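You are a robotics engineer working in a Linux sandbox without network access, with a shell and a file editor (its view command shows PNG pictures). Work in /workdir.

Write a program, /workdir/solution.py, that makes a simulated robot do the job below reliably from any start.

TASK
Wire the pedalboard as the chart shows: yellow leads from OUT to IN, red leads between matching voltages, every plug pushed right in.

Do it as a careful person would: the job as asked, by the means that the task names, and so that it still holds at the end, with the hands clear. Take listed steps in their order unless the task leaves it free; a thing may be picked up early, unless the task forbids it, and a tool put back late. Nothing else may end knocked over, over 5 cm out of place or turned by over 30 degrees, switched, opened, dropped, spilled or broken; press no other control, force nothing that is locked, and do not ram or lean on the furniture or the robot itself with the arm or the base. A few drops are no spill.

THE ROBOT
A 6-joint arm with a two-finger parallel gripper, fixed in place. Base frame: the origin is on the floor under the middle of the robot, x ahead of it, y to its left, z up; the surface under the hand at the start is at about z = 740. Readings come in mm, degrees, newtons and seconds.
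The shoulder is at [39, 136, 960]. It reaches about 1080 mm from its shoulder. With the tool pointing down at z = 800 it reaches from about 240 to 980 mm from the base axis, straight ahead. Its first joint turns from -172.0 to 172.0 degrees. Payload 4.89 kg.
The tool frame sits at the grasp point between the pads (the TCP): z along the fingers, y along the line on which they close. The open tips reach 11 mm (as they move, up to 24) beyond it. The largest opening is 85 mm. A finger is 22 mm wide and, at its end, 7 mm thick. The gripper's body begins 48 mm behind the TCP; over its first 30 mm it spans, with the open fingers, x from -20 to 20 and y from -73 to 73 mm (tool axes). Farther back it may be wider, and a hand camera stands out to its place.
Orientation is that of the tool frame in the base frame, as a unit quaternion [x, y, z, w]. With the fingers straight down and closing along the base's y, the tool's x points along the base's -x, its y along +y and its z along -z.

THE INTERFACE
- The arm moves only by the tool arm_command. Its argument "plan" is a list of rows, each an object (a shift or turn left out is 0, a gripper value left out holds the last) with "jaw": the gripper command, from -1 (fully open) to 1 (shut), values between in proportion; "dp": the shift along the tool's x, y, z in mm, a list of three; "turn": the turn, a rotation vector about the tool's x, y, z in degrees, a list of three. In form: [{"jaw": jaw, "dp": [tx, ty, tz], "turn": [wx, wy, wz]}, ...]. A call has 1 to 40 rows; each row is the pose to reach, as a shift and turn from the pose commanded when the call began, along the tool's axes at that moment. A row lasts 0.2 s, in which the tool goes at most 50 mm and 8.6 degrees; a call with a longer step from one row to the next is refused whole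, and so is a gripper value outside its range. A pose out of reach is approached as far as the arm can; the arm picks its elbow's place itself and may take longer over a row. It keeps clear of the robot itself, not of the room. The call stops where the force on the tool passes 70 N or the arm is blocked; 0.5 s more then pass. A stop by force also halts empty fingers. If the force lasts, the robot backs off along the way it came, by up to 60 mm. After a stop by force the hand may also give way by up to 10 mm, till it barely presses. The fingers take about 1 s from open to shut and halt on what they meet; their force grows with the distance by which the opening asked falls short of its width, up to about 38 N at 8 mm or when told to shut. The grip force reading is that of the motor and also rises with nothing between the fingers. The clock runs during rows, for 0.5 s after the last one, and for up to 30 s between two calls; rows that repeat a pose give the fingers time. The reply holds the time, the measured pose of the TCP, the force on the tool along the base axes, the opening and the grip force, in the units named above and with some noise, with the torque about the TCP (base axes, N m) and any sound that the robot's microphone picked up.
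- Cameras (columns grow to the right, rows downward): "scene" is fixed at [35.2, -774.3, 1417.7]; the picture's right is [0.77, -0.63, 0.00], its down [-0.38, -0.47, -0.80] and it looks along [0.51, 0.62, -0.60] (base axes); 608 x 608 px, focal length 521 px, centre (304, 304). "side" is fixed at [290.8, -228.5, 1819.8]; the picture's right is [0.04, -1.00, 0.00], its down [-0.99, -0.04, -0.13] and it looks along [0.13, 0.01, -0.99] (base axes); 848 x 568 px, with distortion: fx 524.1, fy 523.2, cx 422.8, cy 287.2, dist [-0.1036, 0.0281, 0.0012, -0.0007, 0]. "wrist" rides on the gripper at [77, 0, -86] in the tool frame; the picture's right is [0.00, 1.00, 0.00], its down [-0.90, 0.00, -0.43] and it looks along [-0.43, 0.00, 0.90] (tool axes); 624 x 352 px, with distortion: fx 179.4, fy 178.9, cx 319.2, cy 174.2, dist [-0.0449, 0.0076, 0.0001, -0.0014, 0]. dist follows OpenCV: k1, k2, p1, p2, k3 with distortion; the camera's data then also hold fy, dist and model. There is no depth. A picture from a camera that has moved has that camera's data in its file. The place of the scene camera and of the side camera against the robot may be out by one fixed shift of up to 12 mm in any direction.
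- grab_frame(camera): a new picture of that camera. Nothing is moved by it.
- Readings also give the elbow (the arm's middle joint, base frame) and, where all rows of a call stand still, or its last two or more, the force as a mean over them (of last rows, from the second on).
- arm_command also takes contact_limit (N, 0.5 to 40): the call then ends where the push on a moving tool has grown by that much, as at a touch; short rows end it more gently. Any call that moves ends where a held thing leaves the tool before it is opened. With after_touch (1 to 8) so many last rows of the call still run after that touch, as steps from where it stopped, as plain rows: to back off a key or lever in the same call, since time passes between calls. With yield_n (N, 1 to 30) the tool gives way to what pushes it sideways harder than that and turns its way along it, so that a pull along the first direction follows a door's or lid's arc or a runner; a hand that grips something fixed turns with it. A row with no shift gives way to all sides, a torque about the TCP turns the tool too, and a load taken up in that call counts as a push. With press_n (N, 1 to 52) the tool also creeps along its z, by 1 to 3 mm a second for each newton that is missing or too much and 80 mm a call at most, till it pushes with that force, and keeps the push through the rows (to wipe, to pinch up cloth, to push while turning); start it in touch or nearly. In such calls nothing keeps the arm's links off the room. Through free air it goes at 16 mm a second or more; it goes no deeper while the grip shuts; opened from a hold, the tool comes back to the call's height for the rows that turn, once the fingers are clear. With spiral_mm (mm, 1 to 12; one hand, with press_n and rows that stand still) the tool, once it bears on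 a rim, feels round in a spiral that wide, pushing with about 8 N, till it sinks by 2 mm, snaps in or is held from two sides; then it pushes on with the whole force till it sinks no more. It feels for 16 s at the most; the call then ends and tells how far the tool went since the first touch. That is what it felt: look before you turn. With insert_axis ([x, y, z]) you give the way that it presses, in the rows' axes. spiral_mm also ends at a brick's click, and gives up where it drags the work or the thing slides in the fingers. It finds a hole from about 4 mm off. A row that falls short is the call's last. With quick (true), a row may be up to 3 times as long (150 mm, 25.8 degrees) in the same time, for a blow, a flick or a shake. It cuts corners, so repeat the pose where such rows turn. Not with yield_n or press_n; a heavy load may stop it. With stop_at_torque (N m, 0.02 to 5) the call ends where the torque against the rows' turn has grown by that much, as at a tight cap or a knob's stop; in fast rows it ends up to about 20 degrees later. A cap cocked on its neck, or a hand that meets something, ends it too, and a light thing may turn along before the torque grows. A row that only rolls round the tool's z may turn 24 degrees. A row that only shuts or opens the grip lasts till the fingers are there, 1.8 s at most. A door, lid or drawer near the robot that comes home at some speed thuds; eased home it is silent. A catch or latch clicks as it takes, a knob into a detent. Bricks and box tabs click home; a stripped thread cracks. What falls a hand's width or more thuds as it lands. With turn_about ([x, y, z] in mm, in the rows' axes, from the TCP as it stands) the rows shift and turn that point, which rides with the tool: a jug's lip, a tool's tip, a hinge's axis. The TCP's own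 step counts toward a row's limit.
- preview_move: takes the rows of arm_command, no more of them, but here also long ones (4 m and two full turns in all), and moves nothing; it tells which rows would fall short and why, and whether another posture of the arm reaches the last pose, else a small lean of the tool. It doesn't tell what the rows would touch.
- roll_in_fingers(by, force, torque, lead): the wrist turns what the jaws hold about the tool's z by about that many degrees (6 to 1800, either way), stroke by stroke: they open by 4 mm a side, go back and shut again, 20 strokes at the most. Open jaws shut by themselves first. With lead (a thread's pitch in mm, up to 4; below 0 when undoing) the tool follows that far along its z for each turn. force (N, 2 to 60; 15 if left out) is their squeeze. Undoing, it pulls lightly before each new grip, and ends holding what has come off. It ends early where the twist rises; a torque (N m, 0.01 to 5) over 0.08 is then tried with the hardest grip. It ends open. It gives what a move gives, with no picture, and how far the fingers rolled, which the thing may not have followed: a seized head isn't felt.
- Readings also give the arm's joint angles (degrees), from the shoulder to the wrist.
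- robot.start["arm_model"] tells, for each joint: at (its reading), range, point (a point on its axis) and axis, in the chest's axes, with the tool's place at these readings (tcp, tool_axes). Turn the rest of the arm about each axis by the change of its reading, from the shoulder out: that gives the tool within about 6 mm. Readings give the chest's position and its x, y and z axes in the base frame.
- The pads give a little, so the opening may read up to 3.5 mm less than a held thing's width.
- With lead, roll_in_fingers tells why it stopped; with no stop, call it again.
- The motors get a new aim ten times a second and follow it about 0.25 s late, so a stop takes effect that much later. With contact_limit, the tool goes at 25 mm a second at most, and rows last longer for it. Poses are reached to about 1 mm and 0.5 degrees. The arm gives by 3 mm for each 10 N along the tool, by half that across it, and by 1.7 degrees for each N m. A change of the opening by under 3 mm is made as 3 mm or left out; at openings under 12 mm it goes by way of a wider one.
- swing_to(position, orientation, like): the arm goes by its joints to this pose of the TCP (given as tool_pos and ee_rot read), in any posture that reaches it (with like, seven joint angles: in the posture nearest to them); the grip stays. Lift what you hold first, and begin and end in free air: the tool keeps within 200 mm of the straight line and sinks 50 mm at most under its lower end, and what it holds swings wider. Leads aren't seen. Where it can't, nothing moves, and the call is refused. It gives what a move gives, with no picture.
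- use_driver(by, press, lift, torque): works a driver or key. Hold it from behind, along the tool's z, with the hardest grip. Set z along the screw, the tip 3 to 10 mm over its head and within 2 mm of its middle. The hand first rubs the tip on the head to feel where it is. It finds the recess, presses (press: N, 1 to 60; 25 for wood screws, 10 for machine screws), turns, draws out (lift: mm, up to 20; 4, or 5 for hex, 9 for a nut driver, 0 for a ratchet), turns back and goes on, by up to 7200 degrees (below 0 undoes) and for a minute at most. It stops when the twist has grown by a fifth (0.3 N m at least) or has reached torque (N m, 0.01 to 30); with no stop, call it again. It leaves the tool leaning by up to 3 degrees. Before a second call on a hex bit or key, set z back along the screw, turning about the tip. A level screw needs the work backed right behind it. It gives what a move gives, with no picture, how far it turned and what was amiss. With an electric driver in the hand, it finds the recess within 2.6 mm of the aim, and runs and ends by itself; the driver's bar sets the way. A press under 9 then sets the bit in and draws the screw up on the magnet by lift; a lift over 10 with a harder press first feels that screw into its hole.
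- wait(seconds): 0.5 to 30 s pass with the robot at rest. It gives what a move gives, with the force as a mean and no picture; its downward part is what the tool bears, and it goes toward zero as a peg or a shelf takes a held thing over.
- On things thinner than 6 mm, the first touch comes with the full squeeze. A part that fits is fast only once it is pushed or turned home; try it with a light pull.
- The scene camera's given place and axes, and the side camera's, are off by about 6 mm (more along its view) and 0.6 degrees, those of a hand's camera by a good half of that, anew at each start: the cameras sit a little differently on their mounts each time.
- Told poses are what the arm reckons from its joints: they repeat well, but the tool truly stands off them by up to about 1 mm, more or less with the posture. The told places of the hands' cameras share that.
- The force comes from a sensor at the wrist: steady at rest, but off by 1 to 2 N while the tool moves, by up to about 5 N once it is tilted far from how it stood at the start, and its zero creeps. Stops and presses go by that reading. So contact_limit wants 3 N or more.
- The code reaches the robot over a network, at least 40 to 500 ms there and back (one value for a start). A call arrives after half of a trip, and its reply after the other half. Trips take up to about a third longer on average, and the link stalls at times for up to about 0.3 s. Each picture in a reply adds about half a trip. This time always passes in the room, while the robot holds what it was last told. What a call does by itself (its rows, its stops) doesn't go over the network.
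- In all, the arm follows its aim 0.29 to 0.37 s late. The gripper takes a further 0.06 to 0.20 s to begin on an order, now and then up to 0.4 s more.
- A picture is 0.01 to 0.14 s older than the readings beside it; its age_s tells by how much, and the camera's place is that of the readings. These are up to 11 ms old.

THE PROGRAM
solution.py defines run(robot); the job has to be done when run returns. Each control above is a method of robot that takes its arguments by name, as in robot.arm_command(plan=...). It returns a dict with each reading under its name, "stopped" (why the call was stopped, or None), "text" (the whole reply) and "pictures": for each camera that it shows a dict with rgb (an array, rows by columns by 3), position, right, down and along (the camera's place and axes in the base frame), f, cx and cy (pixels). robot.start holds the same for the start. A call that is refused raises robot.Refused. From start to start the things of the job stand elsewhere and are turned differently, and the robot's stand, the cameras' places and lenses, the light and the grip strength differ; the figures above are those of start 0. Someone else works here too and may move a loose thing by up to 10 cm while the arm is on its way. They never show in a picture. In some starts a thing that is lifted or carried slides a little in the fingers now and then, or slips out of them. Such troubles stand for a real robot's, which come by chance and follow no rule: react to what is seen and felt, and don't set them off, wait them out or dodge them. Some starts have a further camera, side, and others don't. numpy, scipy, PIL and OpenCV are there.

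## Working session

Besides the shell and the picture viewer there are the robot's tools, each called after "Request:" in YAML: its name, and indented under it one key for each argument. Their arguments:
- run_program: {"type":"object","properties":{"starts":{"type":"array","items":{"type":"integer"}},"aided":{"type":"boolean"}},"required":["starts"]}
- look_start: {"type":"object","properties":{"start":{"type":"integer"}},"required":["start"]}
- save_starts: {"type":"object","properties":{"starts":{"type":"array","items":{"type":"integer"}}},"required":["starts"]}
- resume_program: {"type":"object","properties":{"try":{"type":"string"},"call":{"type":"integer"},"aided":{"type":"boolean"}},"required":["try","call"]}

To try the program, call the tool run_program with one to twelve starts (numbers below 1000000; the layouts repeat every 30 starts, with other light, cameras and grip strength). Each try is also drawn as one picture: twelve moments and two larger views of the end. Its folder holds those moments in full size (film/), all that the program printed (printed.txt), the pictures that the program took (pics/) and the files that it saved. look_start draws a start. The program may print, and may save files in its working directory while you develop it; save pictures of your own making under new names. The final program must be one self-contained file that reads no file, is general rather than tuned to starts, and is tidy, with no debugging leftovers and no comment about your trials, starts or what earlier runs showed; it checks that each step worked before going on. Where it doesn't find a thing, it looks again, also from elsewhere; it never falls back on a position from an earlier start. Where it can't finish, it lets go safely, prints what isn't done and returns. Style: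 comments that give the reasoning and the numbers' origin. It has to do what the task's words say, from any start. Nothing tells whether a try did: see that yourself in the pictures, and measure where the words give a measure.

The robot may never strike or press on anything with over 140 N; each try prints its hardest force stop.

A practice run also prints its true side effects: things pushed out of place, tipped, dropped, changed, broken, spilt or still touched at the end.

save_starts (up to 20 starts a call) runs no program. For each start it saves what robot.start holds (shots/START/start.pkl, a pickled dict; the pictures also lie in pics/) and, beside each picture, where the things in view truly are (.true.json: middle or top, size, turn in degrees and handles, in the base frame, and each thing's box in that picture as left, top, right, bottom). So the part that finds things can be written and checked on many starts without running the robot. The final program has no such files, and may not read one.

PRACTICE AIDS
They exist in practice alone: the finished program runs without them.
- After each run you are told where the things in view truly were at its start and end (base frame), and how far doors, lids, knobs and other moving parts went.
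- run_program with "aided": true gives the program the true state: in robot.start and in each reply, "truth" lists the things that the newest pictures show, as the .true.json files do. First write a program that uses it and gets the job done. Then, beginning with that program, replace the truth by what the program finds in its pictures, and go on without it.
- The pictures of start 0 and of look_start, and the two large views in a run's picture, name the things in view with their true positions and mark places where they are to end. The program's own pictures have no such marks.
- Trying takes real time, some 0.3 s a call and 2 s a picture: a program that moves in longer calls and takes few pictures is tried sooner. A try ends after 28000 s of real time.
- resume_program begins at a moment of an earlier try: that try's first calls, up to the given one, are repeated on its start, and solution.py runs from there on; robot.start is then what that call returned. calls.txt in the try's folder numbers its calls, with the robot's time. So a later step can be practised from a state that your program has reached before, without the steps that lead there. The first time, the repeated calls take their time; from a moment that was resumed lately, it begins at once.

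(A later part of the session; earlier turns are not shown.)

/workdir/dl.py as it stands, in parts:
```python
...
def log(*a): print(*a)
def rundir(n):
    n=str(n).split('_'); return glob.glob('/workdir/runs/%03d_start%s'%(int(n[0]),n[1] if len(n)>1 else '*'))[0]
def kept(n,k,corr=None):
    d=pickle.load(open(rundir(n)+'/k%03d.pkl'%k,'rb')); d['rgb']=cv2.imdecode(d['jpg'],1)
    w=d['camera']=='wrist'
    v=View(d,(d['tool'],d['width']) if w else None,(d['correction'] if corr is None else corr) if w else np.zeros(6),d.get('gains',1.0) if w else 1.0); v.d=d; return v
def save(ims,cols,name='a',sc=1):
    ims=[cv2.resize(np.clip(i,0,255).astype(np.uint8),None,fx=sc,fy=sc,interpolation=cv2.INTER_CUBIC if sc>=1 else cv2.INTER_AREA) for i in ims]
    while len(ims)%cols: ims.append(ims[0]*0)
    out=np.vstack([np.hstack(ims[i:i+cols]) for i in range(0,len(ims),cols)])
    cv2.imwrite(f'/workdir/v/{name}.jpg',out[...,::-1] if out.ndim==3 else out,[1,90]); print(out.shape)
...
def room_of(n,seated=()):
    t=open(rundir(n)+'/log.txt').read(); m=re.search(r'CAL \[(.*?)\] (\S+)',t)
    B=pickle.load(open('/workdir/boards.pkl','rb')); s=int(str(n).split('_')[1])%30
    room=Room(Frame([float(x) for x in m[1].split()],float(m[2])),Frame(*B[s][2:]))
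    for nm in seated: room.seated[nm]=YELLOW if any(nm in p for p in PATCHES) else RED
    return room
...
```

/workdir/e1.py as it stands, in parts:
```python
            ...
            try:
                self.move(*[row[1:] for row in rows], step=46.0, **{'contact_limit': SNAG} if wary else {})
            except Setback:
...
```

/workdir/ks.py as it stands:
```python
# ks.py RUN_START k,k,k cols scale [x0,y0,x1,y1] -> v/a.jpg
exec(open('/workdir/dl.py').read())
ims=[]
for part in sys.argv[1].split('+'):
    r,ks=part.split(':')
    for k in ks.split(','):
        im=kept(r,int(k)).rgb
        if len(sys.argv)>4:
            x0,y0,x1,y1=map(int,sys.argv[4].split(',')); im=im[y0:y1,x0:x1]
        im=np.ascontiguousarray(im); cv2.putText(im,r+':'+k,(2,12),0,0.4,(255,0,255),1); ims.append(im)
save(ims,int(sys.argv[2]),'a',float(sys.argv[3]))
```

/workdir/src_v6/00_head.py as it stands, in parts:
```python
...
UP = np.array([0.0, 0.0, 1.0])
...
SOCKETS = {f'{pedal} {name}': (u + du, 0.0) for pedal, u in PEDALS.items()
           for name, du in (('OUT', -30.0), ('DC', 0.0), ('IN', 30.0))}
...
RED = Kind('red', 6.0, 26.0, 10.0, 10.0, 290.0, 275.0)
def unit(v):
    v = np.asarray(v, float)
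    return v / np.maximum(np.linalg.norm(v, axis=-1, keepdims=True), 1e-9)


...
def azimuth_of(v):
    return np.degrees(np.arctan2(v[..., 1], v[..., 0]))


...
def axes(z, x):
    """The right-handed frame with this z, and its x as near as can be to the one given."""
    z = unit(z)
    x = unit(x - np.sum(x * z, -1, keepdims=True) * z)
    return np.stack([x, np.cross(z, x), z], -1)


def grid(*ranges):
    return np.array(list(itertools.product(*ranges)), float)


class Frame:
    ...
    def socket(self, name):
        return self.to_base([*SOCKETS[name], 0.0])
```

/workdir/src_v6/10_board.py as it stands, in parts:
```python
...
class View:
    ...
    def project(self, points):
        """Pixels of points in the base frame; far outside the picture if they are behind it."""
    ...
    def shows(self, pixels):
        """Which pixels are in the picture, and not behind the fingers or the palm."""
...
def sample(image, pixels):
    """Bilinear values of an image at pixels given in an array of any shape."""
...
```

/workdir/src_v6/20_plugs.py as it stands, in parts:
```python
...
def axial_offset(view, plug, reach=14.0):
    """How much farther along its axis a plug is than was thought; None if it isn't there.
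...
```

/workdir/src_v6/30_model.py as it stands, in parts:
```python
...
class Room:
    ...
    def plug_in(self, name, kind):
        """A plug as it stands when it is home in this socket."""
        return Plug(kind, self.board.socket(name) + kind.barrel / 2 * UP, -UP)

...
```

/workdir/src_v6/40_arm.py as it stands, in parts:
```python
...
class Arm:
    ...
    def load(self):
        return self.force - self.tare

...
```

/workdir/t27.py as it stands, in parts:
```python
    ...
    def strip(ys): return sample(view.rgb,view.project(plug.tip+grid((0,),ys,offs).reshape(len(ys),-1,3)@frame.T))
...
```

```bash
cd /workdir && cat > t33.py <<'EOF'
exec(open('dl.py').read())
from collections import Counter
C=Counter()
for d in sorted(glob.glob('runs/021_start*')+glob.glob('runs/022_start*')):
    run='%d_%s'%(int(d[5:8]),d.split('start')[1])
    if run=='22_74': continue
    room=room_of(run); b=room.board; ser={}
    ev=[]
    for l in open(d+'/log.txt'):
        m=re.match(r'   t(\d+).*p \[(.*?)\] F \[(.*?)\].*snap',l)
        if m:
            p=np.array(eval(m[2])); nm=min(SOCKETS,key=lambda n:np.linalg.norm((b.socket(n)-p)[:2]*(1,1))+(0)); ev.append((int(m[1]),p,eval(m[3])[2]))
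    for f in sorted(glob.glob(d+'/k*.pkl')):
        D=pickle.load(open(f,'rb'))
        for t in D['truth'] or []:
            if t['name']=='red power plug' and t['centre'][2]<830:
                for n in SOCKETS:
                    if np.linalg.norm((b.socket(n)-t['centre'])[:2])<4 and t['tilt']<10: ser.setdefault(n,[]).append((D['time'],t['centre'][2],t['tilt']))
    for n,s in ser.items():
        sn=[e for e in ev if np.linalg.norm((b.socket(n)-e[1])[:2])<32 and e[0]>s[0][0]-25 and e[0]<s[0][0]+90]
        if not sn: continue
        after=[(z,tl) for t,z,tl in s if t>sn[0][0]]
        zs=[z for z,_ in after]; u=[int(z) for i,z in enumerate(zs) if i==0 or z!=zs[i-1]]
        C[tuple(u)]+=1
        if u and (max(u)>=821): print(run,n,u,'tilt',after[0][1],after[-1][1],[round(e[2]) for e in sn])
print(C)
EOF
python3 t33.py
```

```text
Counter({(819,): 52, (820,): 33, (819, 820): 1, (819, 820, 819): 1})
```

```bash
cd /workdir && awk '/^STANDING TREMOLO DC/{f=1} f{print; n++} n>18{exit}' runs/025_start41/log.txt | cut -c1-120;  awk '/^STANDING TREMOLO DC/{f=1} f{print; n++} n>44{exit}' runs/025_start56/log.txt | cut -c1-120 | tail -34
```

```text
STANDING TREMOLO DC 0 -3.125 -0.1 0.92 
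   t621 (11.0/0.0) 10r  p [700.3, -43.5, 861.4] F [-1.0, -0.2, -0.6] w 20.4 e2.1/0.07 
   t622 (6.8/0.0) 2r  p [700.3, -43.4, 861.3] F [-0.8, 0.1, -0.0] w 7.3 e2.3/0.07 
PRESS 7.3
   t624 (5.2/0.0) 3r  p [700.7, -43.3, 861.3] F [-3.3, -0.5, 7.7] w 7.3 e2.5/0.30 
PUSH 0.0 [-2.4 -0.3  8.3] False
   t625 (5.2/0.0) 3r  p [701.0, -43.7, 861.4] F [-2.8, 0.4, 15.6] w 7.3 e6.3/0.40 
PUSH -0.1 [-1.8  0.6 16.2] False
   t627 (5.4/0.0) 3r  p [701.0, -43.7, 860.5] F [-1.0, 0.2, 22.0] w 7.3 e9.4/0.86 
PUSH 0.8 [ 0.   0.4 22.6] False
   t628 (5.2/0.0) 3r  p [701.5, -43.8, 859.6] F [-1.3, 0.4, 28.4] w 7.3 e12.5/0.99 ['heard: snap']
PUSH 1.7 [-0.3  0.7 29. ] True
   t630 (4.7/0.0) 2r  p [701.3, -43.8, 859.6] F [1.1, -0.4, 9.3] w 7.3 e2.9/0.65 
FELT 2.5
   t632 (6.2/0.0) 2r  p [701.1, -43.8, 859.7] F [-0.7, -0.4, 0.2] w 19.9 e2.9/0.66 
   t634 (9.0/0.0) 9r  p [684.8, -40.5, 859.4] F [-0.5, -0.8, -0.2] w 19.9 e2.2/0.14 
   k079 wrist
STANDING TREMOLO DC 0 -1.625 -0.0 0.86 
   t636 (2.4/0.0) 2r  p [648.0, -33.8, 892.9] F [-0.6, -0.7, -0.1] w 19.9 e2.4/0.19 
PUSH 2.5 [ 0.5  0.3 28. ] False
   t702 (5.5/0.0) 3r  p [714.6, -1.2, 859.8] F [-1.4, 1.1, 33.6] w 7.6 e14.8/0.98 
PUSH 3.9 [ 0.2 -0.3 33.6] False
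   t703 (5.2/0.0) 3r  p [714.5, -1.2, 859.4] F [-1.9, 1.3, 39.9] w 7.6 e18.4/1.10 
PUSH 4.3 [-0.3 -0.1 39.9] False
   t705 (4.8/0.0) 3r  p [714.6, -1.5, 859.1] F [-3.3, 1.4, 47.7] w 7.6 e22.1/1.25 
PUSH 4.6 [-1.8 -0.1 47.7] False
   t706 (5.3/0.0) 3r  p [715.1, -1.7, 858.4] F [-4.0, 1.5, 53.5] w 8.0 e24.9/1.46 ['heard: snap']
PUSH 5.3 [-2.5  0.1 53.5] True
   t708 (4.4/0.0) 2r  p [714.6, -1.6, 858.5] F [1.4, 0.4, 17.7] w 8.0 e6.9/0.78 
FELT 1.7
   t710 (8.7/0.0) 2r  p [714.5, -1.5, 860.2] F [-1.4, 1.4, 1.0] w 19.6 e8.5/0.84 
   t713 (7.0/0.0) 9r  p [696.6, 1.5, 859.0] F [1.4, 4.5, 1.7] w 19.6 e2.2/0.11 
   k085 wrist
STANDING TREMOLO DC 0 -3.875 0.1 0.91 
   t716 (9.4/0.1) 10r  p [712.3, -0.9, 861.7] F [-0.8, 1.2, 0.6] w 19.6 e2.2/0.26 
   t718 (5.2/0.0) 2r  p [712.2, -1.0, 861.6] F [-1.0, 0.9, 0.7] w 7.2 e2.3/0.33 
PRESS 7.2
   t720 (4.7/0.0) 3r  p [712.1, -1.0, 861.6] F [-2.5, 1.4, 8.5] w 7.2 e2.2/0.41 
PUSH 0.0 [-1.7  0.1  7.9] False
   t721 (4.9/0.0) 3r  p [712.3, -1.0, 861.6] F [-3.8, 1.7, 16.3] w 7.2 e6.0/0.52 
PUSH 0.0 [-2.9  0.4 15.7] False
   t723 (5.4/0.0) 3r  p [713.3, -1.4, 861.4] F [-3.6, 1.8, 23.2] w 7.2 e9.9/0.85 
PUSH 0.2 [-2.8  0.5 22.7] False
   t724 (5.1/0.0) 3r  p [713.3, -1.1, 861.1] F [-1.3, 1.5, 30.7] w 7.2 e13.6/1.03 
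PUSH 0.5 [-0.5  0.2 30.2] False
   t726 (5.2/0.0) 3r  p [713.6, -1.7, 859.7] F [-1.3, 1.5, 35.5] w 7.6 e16.2/1.16 
PUSH 1.9 [-0.5  0.3 35. ] False
   t728 (5.0/0.0) 3r  p [713.8, -1.7, 859.3] F [-2.5, 1.3, 43.0] w 7.6 e19.8/1.28 
PUSH 2.3 [-1.7  0.1 42.5] False
   t729 (5.0/0.0) 3r  p [713.6, -1.7, 859.0] F [-4.1, 1.5, 49.5] w 7.6 e23.5/1.41 
PUSH 2.6 [-3.3  0.3 48.9] False
   t731 (5.5/0.0) 3r  p [712.1, -1.6, 857.4] F [-6.1, 1.2, 54.3] w 7.6 e24.9/1.32 
PUSH 4.2 [-5.3  0.  53.8] False
```

```bash
cd /workdir && cat > t34.py <<'EOF'
exec(open('dl.py').read())
run,name,k0=sys.argv[1],sys.argv[2],int(sys.argv[3]); room=room_of(run); home=room.plug_in(name,RED)
n=len(glob.glob(rundir(run)+'/k*.pkl')); ims=[]
for k in range(k0,n+1):
    v=kept(run,k)
    if v.hand is None: continue
    s=home.middle-v.position; px=v.project(home.middle)
    if np.linalg.norm(s)>330 or not v.shows(px): continue
    o=axial_offset(v,home,14.)
    print(k,'t%d'%v.d['time'],'d%d el%d az%d'%(np.linalg.norm(s),np.degrees(np.arcsin(-unit(s)[2])),(azimuth_of(-s)-room.board.facing)%360),o)
    fr=axes(UP,-s); g=grid(np.arange(55,-15,-.4),np.arange(-25,25,.4))
    im=sample(v.rgb,v.project(room.board.socket(name)+g[:,:1]*UP+g[:,1:]*fr[:,1])).reshape(175,125,3).copy()
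    cv2.putText(im,str(k),(2,14),0,.5,(255,0,255),1); im[int((55-26)/.4),:20]=(0,255,255); im[int(55/.4),:20]=(0,255,255); ims.append(im)
save(ims,8,'a',1.3)
EOF
python3 t34.py 25_41 "TREMOLO DC" 78
```

```text
78 t617 d131 el7 az162 -3.125
79 t634 d131 el8 az162 -1.625
80 t649 d295 el33 az74 -2.125
84 t680 d166 el18 az146 -2.375
85 t693 d163 el24 az143 -2.625
89 t760 d235 el9 az288 -2.625
90 t772 d225 el13 az289 -2.625
98 t858 d285 el10 az282 None
99 t872 d276 el13 az283 -2.625
100 t881 d263 el39 az22 -0.625
102 t907 d200 el32 az39 -0.875
103 t929 d261 el39 az23 -0.625
106 t994 d297 el0 az245 -2.125
107 t1006 d293 el3 az246 -2.375
108 t1025 d226 el56 az153 -4.875
109 t1028 d239 el52 az220 -4.125
110 t1041 d263 el45 az50 -1.125
111 t1049 d263 el48 az331 -1.875
112 t1065 d258 el49 az5 -0.625
113 t1073 d293 el42 az323 -3.125
114 t1081 d233 el45 az349 -0.875
115 t1089 d318 el36 az244 -3.375
(684, 1296, 3)
```

View /workdir/v/a.jpg

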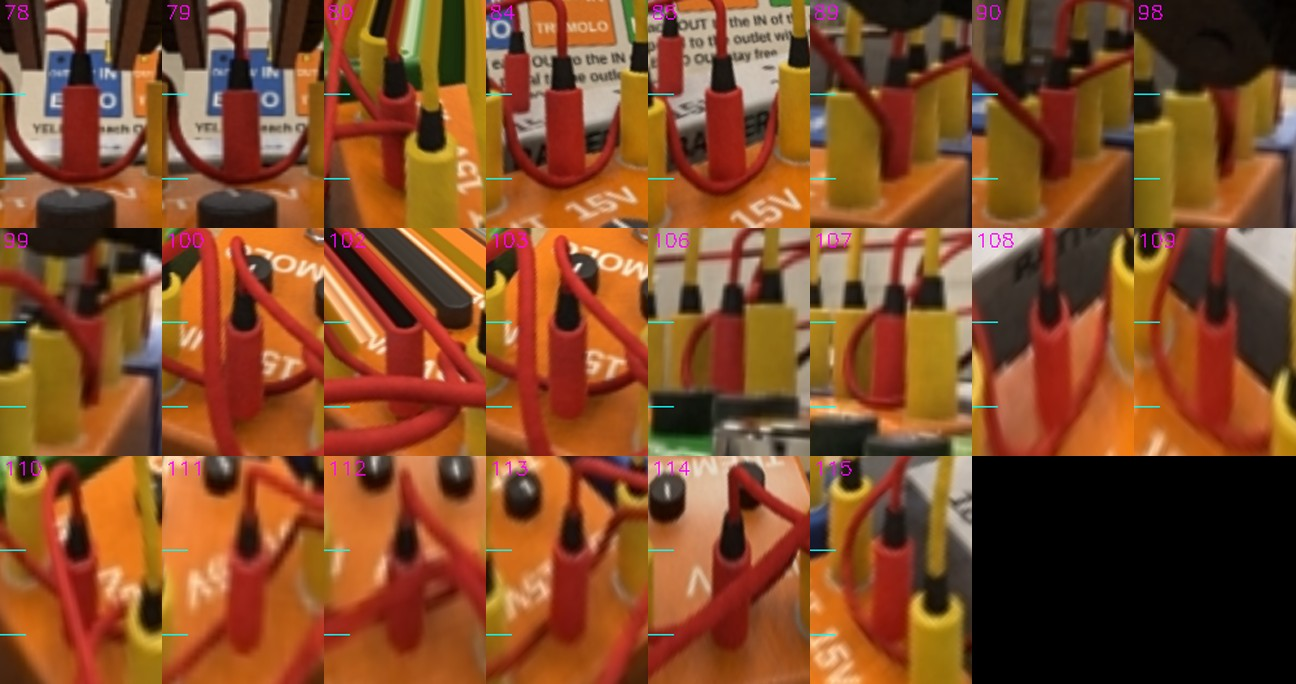

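```bash
cd /workdir && cat > t35.py <<'EOF'
# front view of TREMOLO DC at the confirm step
exec(open('dl.py').read())
name=sys.argv[2]; ims=[]
for d in sorted(glob.glob('runs/%03d_start*'%int(sys.argv[1]))):
    run='%d_%s'%(int(d[5:8]),d.split('start')[1]); k=None
    for l in open(d+'/log.txt'):
        m=re.match(r'   k(\d+)',l)
        if m: last=int(m[1])
        if l.startswith('STANDING '+name): k=last; break
    if k is None: continue
    room=room_of(run); v=kept(run,k); s=room.board.socket(name)-v.position
    fr=axes(UP,-s); g=grid(np.arange(110,-20,-.55),np.arange(-85,85,.55))
    im=sample(v.rgb,v.project(room.board.socket(name)+g[:,:1]*UP+g[:,1:]*fr[:,1])).reshape(237,310,3).copy()
    cv2.putText(im,run+':%d'%k,(2,14),0,.5,(255,0,255),1); ims.append(im)
save(ims,4,'a',1)
EOF
python3 t35.py 25 "TREMOLO DC"; cp v/a.jpg v/b.jpg; python3 t35.py 22 "TREMOLO DC"
```

```text
(711, 1240, 3)
(711, 1240, 3)
```

View /workdir/v/b.jpg

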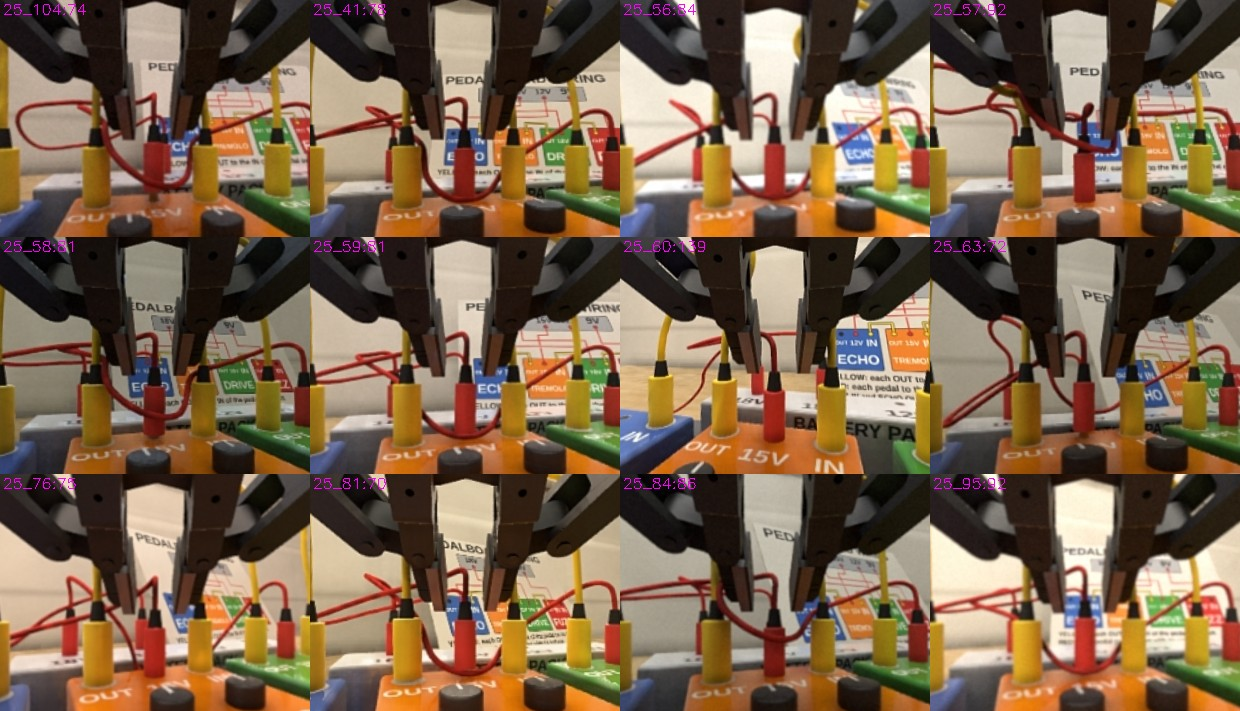

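View /workdir/v/a.jpg

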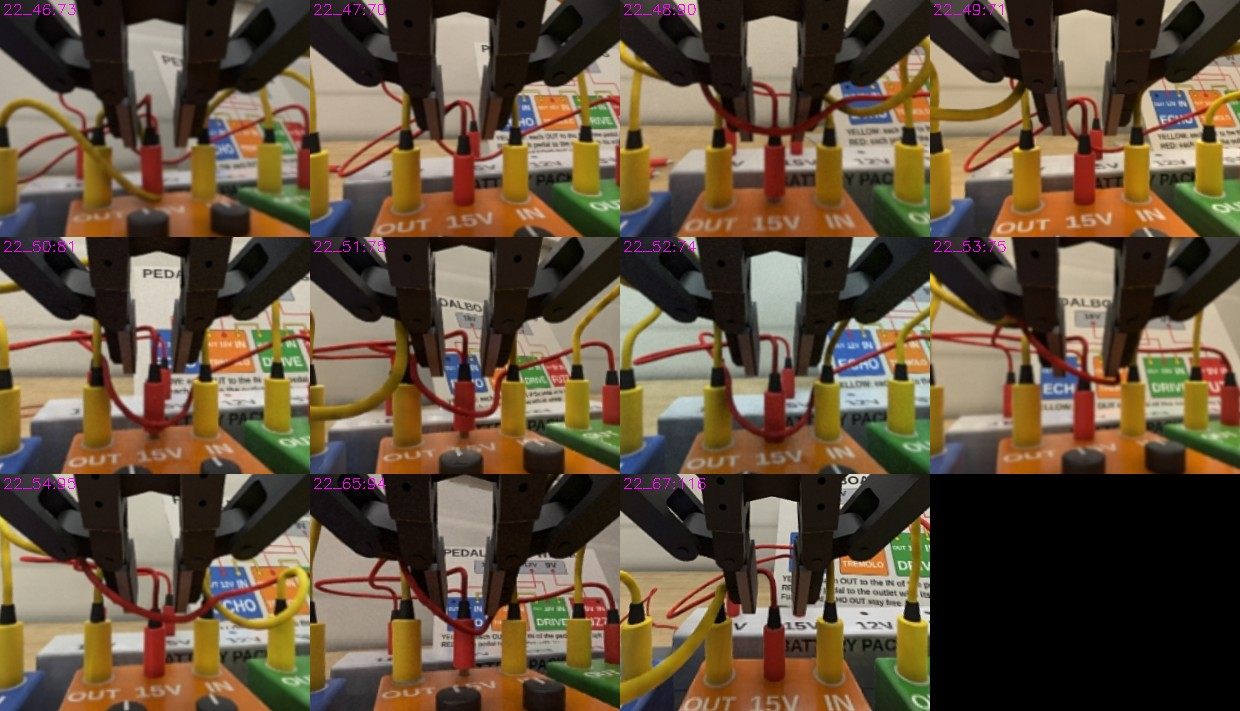

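```bash
cd /workdir && awk '/^LAY/{n++} n>=1 && n<=2' runs/025_start41/log.txt | grep -E "^   k|^(LAY|GRASP|STANDING|SCAN|PROBE)" | cut -c1-32 | tr '\n' ' ' | sed 's/ wrist//g; s/   */ /g'; python3 ks.py 25_41:65,66,67,69,70,71,72,73,74,75,76,77 3 0.68
```

```text
LAY (-314 164 -59.5 az69 el0 q1. k058 PROBE 0 0 1.6 [ 0.1 -0.6 -2.4] [ k059 k060 STANDING 18V 0 -4.375 -0.6 1.02 k061 STANDING 18V 0 0.375 -0.7 1.05 k062 SCAN red -314 164 ['(-271 28 -59 k063 k064 GRASP 1.5 [81. 48. 0.] 42.0 Tru k065 PROBE 0 0 1.8 [-0.1 -0.3 -3.2] [ k066 STANDING DRIVE DC 0 -0.125 -0.0 k067 SCAN red -266 108 ['(-273 28 -59 k068 SCAN red -340 -40 ['(-321 -101 - k069 k070 GRASP 10.1 [242. 54. -0.] 36.0 LAY (-263 134 -59.5 az76 el0 q1. k071 PROBE 0 0 1.9 [ 0.5 0.2 -3.2] [ k072 STANDING 15V 0 -0.125 -0.9 0.97 k073 SCAN red -263 134 ['(-236 222 -5 k074 k075 GRASP 4.1 [86. 32. 0.] 58.0 Tru k076 PROBE 0 0 1.9 [ 0.4 -0.1 -3.9] [ k077 k078 STANDING TREMOLO DC 0 -3.125 -0. k079 STANDING TREMOLO DC 0 -1.625 -0. k080 SCAN red -271 116 ['(-255 185 -5 k081 SCAN red -340 -40 ['(-323 -60 -5 k082 k083 GRASP 10.1 [280. 54. -0.] 36.0 (956, 1272, 3)
```

View /workdir/v/a.jpg

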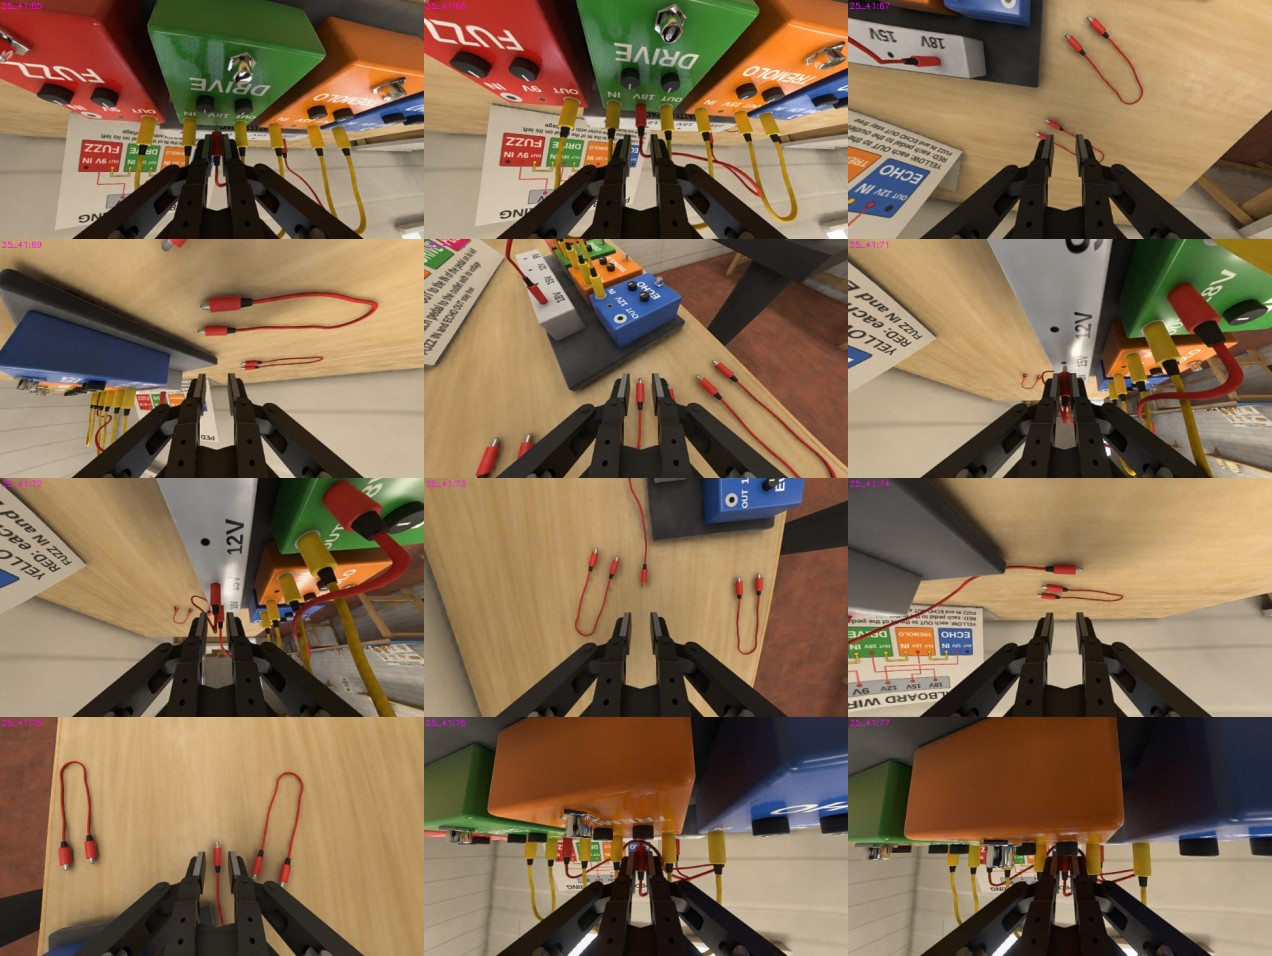

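```bash
cd /workdir && cat > ev.py <<'EOF'
# ev.py RUN_START from_pattern nth before after : event lines round the nth match
import sys,glob,re
n=sys.argv[1].split('_'); L=open(glob.glob('runs/%03d_start%s'%(int(n[0]),n[1]))[0]+'/log.txt').read().split('\n')
idx=[i for i,l in enumerate(L) if re.search(sys.argv[2],l)][int(sys.argv[3])]
out=[]
for l in L[max(idx-int(sys.argv[4]),0):idx+int(sys.argv[5])]:
    if l.startswith('PUSH'): continue
    l=re.sub(r'\(\d+\.\d/\d+\.\d\) ','',l).replace("{'contact_limit': ",'{').replace(' wrist','').replace('the force on the tool','F').replace('the forearm leant on something, up to','leant').strip()
    if '-t' not in sys.argv and re.match(r't\d',l) and "['" not in l: continue
    if re.match(r'k\d+$',l) and out: out[-1]+=' >'+l
    else: out.append(l[:210])
print('\n'.join(out))
EOF
python3 ev.py 25_81 '^LAY' 3 0 150
```

```text
LAY (277 228 -59.5 az309 el0 q1.00) >k087
HOLD -8.375
t696 2r  p [643.4, -133.8, 833.9] F [-3.5, 4.0, 13.4] w 12.1 e4.4/0.66 ['heard: snap']
PROBE 0 0 3.3 [-0.1 -0.  -1.4] [-4.3  2.6 12.1] >k088
STANDING 9V 0 -1.125 -0.1 1.03
RESYNC [-0.4  0.7 -0.1]
RESYNC [-0.9  0.7 -0.1]
RESYNC [-1.   0.8 -1.1]
RESYNC [-0.8  0.8 -1.1]
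RESYNC [-0.9  0.2 -0.5]
RESYNC [-0.8  0.8 -0.7]
SETBACK ('9V', 'FUZZ DC') the free end of the lead in 9V was not found >k089
RESYNC [-2.1 -4.  -5.7] >k090 >k091 >k092
SCAN red 277 228 ['(349 288 -59.5 az339 el0 q0.79)', '(334 97 -59.5 az258 el0 q0.71)'] >k093
LOST (334 97 -59.5 az258 el0 q0.71) (334 97 -59.7 az258 el0 q0.18)
SETBACK ('9V', 'FUZZ DC') the plug is not where it was >k094
t760 19r  p [673.2, 99.2, 1032.2] F [-0.8, 0.6, 1.3] w 25.3 e37.5/5.79 ['heard: pop, thud'] >k095 >k096 >k097
SCAN red 334 97 ['(376 10 -59.5 az284 el0 q0.60)', '(447 38 -59.5 az45 el0 q0.52)']
t772 9r  p [556.3, -417.1, 851.7] F [3.3, 2.9, -2.0] w 26.0 e0.0/0.00 ['stopped in row 9: F passed its limit at 87 N (the readings are from after the stop); the commanded pose is now the measured one']
SETBACK ('9V', 'FUZZ DC') a move ended early (stopped in row 9: F passed its limit at 87 N (the readings are from after the stop); the commanded pose is now the measured one) >k098
RESYNC [ 0.7  0.  -0.1]
t779 22r  p [676.2, 134.9, 961.3] F [-1.2, 0.7, 1.5] w 24.0 e0.9/0.24 ['heard: pop, thud'] >k099 >k100
BOARD AT [-91.4 -46.5   0. ] 4.48 2 [-1.9  1.2  0. ] >k101
SCAN red 322 68 ['(422 141 -59.5 az294 el0 q0.56)', '(474 -4 -59.5 az307 el0 q0.56)'] >k102 >k103
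BOARD red 90 0 ['(155 9 8.4 az21 el-86 q0.54)'] >k104 >k105
BOARD red 0 30 [] >k106 >k107
BOARD red 180 30 [] >k108
SCAN red 300 0 ['(315 139 -59.5 az174 el0 q0.74)', '(439 103 -59.5 az304 el0 q0.56)']
t823 14r  p [514.8, -407.7, 866.0] F [0.5, 0.0, 3.2] w 22.4 e0.0/0.00 ['stopped in row 10: F passed its limit at 78 N (the readings are from after the stop); the commanded pose is now the measured one']
SETBACK ('9V', 'FUZZ DC') a move ended early (stopped in row 10: F passed its limit at 78 N (the readings are from after the stop); the commanded pose is now the measured one) >k109
RESYNC [-2.3 -0.6  1.7] >k110 >k111 >k112
SCAN red 315 139 ['(311 154 -59.5 az127 el0 q0.50)']
t846 10r  p [628.0, -422.7, 848.7] F [6.2, 4.2, 1.4] w 24.9 e0.0/0.00 ['stopped in row 10: F passed its limit at 77 N (the readings are from after the stop); the commanded pose is now the measured one']
SETBACK ('9V', 'FUZZ DC') a move ended early (stopped in row 10: F passed its limit at 77 N (the readings are from after the stop); the commanded pose is now the measured one) >k113
RESYNC [0.9 0.7 0.4] >k114 >k115 >k116
SCAN red 311 154 ['(409 307 -59.5 az6 el0 q1.05)', '(265 -7 -59.5 az275 el0 q0.55)', '(326 26 -59.5 az13 el0 q0.53)'] >k117 >k118
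BOARD red 90 0 [] >k119 >k120
BOARD red 0 30 ['(105 -11 -29.6 az42 el-41 q0.68)']
SETBACK ('9V', 'FUZZ DC') no room to take the plug >k121
```

```bash
cd /workdir; ls; wc -l src/*.py
```

```text
__pycache__
boards.pkl
build.sh
cam.py
d_force.py
d_lay.py
d_none.py
d_res.py
d_seat.py
d_survey.py
d_x.py
dl.py
drops.pkl
e1.py
e2.py
e3.py
e4.py
e5.py
e6.py
ed.py
ev.py
holds.pkl
ks.py
leads.pkl
lg.py
lib0.py
m.py
m2.py
m3.py
m4.py
mkres.py
mont.py
o0.txt
o1.txt
pics
pre2.py
pre25.py
runs
shots
solution.py
src
src_v1
src_v2
src_v3
src_v4
src_v5
src_v6
start0
t1.py
t10.py
t11.py
t12.py
t13.py
t14.py
t15.py
t16.py
t17.py
t18.py
t19.py
t2.py
t20.py
t21.py
t22.py
t23.py
t24.py
t25.py
t26.py
t27.py
t28.py
t29.py
t3.py
t30.py
t31.py
t32.py
t33.py
t34.py
t35.py
t4.py
t5.py
t6.py
t7.py
t8.py
t9.py
v
   108 src/00_head.py
   212 src/10_board.py
   323 src/20_plugs.py
   243 src/30_model.py
   298 src/35_plan.py
   104 src/40_arm.py
   796 src/50_job.py
    35 src/dev.py
  2119 total
```

```bash
cd /workdir; cat src/00_head.py src/40_arm.py
```

```text
"""Wire the pedalboard: three yellow patch leads and four red power leads.

Lengths are in mm and angles in degrees. Board coordinates have their origin in the middle of the
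pedals' row of sockets, u to the right along that row, v to the back and the third axis up.
"""
import itertools
from collections import namedtuple
from contextlib import suppress
from dataclasses import dataclass, replace

import cv2
import numpy as np
from scipy.optimize import least_squares
from scipy.spatial.transform import Rotation

UP = np.array([0.0, 0.0, 1.0])

# ---------------------------------------------------------------------------------------------
# The things. Sizes are measured in calibrated pictures of the hand camera.
# ---------------------------------------------------------------------------------------------
TABLE_Z = 740.0
BOARD_HEIGHT = 65.5             # table to the tops of the pedals and of the battery pack
PLATE_HEIGHT = 14.0             # the black plate under them
PEDALS = {'ECHO': -158.4, 'TREMOLO': -52.8, 'DRIVE': 52.8, 'FUZZ': 158.4}     # u of each middle
OUTLETS = {'18V': -90.0, '15V': -30.0, '12V': 30.0, '9V': 90.0}
OUTLET_V = 77.0
SOCKETS = {f'{pedal} {name}': (u + du, 0.0) for pedal, u in PEDALS.items()
           for name, du in (('OUT', -30.0), ('DC', 0.0), ('IN', 30.0))}
SOCKETS.update({name: (u, OUTLET_V) for name, u in OUTLETS.items()})

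# What the chart shows, in the order of work. The patch leads come first, as the limp power leads
# could cover their jacks. The outlets are filled from the left, as the hand leans over those to
# the right. Of each power lead, the socket from which its free end lies handiest comes first.
PATCHES = [('ECHO IN', 'TREMOLO OUT'), ('TREMOLO IN', 'DRIVE OUT'), ('DRIVE IN', 'FUZZ OUT')]
FEEDS = [('18V', 'DRIVE DC'), ('15V', 'TREMOLO DC'), ('ECHO DC', '12V'), ('9V', 'FUZZ DC')]

CHART_HALF_WIDTH, CHART_LENGTH, CHART_LEAN = 210.0, 297.0, 30.0      # an A3 card, leaning back

RGB = {'blue': (40, 85, 180), 'orange': (225, 120, 35), 'green': (60, 145, 55),
       'red': (190, 35, 35), 'grey': (175, 178, 182), 'black': (45, 45, 48),
       'wood': (190, 165, 120), 'white': (200, 198, 192)}
PEDAL_COLOURS = ('blue', 'orange', 'green', 'red')


@dataclass(frozen=True)
class Kind:
    """A kind of lead. Each plug is a metal pin, a coloured barrel and a black boot, in a line."""
    colour: str
    radius: float
    barrel: float
    pin: float
    boot: float
    cord: float
    hang: float     # how far below the TCP the other plug ends when one is held up


YELLOW = Kind('yellow', 7.0, 30.0, 30.0, 10.0, 185.0, 125.0)
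RED = Kind('red', 6.0, 26.0, 10.0, 10.0, 290.0, 275.0)


def unit(v):
    v = np.asarray(v, float)
    return v / np.maximum(np.linalg.norm(v, axis=-1, keepdims=True), 1e-9)


def heading(azimuth):
    """The level direction at this angle from the base's x."""
    a = np.radians(azimuth)
    return np.stack([np.cos(a), np.sin(a), np.zeros_like(a)], -1)


def azimuth_of(v):
    return np.degrees(np.arctan2(v[..., 1], v[..., 0]))


def wrap(angle):
    return (angle + 180.0) % 360.0 - 180.0


def axes(z, x):
    """The right-handed frame with this z, and its x as near as can be to the one given."""
    z = unit(z)
    x = unit(x - np.sum(x * z, -1, keepdims=True) * z)
    return np.stack([x, np.cross(z, x), z], -1)


def grid(*ranges):
    return np.array(list(itertools.product(*ranges)), float)


class Frame:
    """An upright frame (the board's or the chart's); facing is the azimuth of its v."""

    def __init__(self, origin, facing):
        self.origin, self.facing = np.array(origin, float), float(facing)
        self.u, self.v = heading(facing - 90.0), heading(facing)
        self.rot = np.stack([self.u, self.v, UP], 1)

    def to_base(self, points):
        return np.asarray(points, float) @ self.rot.T + self.origin

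    def to_local(self, points):
        return (np.asarray(points, float) - self.origin) @ self.rot

    def socket(self, name):
        return self.to_base([*SOCKETS[name], 0.0])


# ---------------------------------------------------------------------------------------------
# The robot.
# ---------------------------------------------------------------------------------------------
class Setback(Exception):
    """A step didn't work; whoever catches this looks again and makes a new plan."""


class Arm:
    """Absolute poses on top of the robot's relative rows. pose is the one last commanded."""

    def __init__(self, robot):
        self.robot = robot
        self.reading = robot.start
        self.pose = self.measured
        self.opening = OPEN
        self.astray = False         # whether the robot's commanded pose may be off ours
        self.tare = np.zeros(3)     # the force reading with nothing touched
        self.snapped = False        # whether a plug was heard to snap home since this was reset
        self.correction, self.gains = np.zeros(6), 1.0      # of the hand camera

    @property
    def measured(self):
        return (np.array(self.reading['tool_pos'], float),
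                Rotation.from_quat(self.reading['ee_rot']).as_matrix())

    @property
    def force(self):
        return np.array(self.reading.get('mean force', self.reading['ft_force']), float)

    @property
    def load(self):
        return self.force - self.tare

    @property
    def width(self):
        return self.reading['gripper_width']

    def rows(self, positions, rots):
        position, rot = self.pose
        turns = Rotation.from_matrix(rot.T @ rots).as_rotvec(degrees=True)
        return [{'dp': shift.tolist(), 'turn': turn.tolist(), 'jaw': 1.0 - 2.0 * self.opening / OPEN}
                for shift, turn in zip((positions - position) @ rot, turns)]

    def command(self, positions, rots, **options):
        """One call. True if it ran through all of its rows."""
        try:
            self.reading = self.robot.arm_command(plan=self.rows(positions, rots), **options)
        except self.robot.Refused as refusal:
            raise Setback(f'a move was refused ({refusal})') from None
        self.snapped |= any(line.startswith('heard') and 'snap' in line
                            for line in self.reading['text'].splitlines())
        whole = not self.reading['stopped'] and 'out of reach' not in self.reading['text']
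        self.pose = positions[-1], rots[-1]
        if not whole or 'press_n' in options:
            self.pose, self.astray = self.measured, True
        trace(self, len(positions), options)  # DEV
        return whole

    def resync(self):
        """In free air: counts from where the tool is, which takes out the arm's 1 mm of error.

        After a stop our commanded pose may be off the robot's, turn and all.
        """
        if self.astray:
            self.shift(np.zeros(3), settle=2)
            log('RESYNC', (self.measured[0] - self.pose[0]).round(1))  # DEV
        self.pose = self.measured if self.astray else (self.measured[0], self.pose[1])
        self.astray = False

    def follow(self, positions, rots, **options):
        """Any number of rows. True if the arm got through them without a stop."""
        while len(positions):
            # A call takes 40 rows, and a row's turn is ambiguous from half a turn on.
            turned = Rotation.from_matrix(self.pose[1].T @ rots[:40]).magnitude() > np.radians(170)
            count = np.argmax(turned) if turned.any() else 40
            if not self.command(positions[:count], rots[:count], **options):
                return False
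            positions, rots = positions[count:], rots[count:]
        return True

    def move(self, *poses, step=45.0, turn=8.0, settle=0, **options):
        """Straight legs through the poses, and settle more rows at the last."""
        return self.follow(*interpolate([self.pose, *poses, *[poses[-1]] * settle], step, turn), **options)

    def shift(self, by, **options):
        return self.move((self.pose[0] + by, self.pose[1]), **options)

    def grip(self, opening):
        self.opening = opening
        self.shift(np.zeros(3), settle=1)

    def look(self, camera='wrist'):
        reply = self.robot.grab_frame(camera=camera)
        picture = reply['pictures'][camera]
        self.truth = reply.get('truth')  # DEV
        keep(self, picture, camera)  # DEV
        return self.view(picture, camera)

    def view(self, picture, camera):
        if camera != 'wrist':
            return View(picture)
        return View(picture, (self.measured, self.width), self.correction, self.gains)
```

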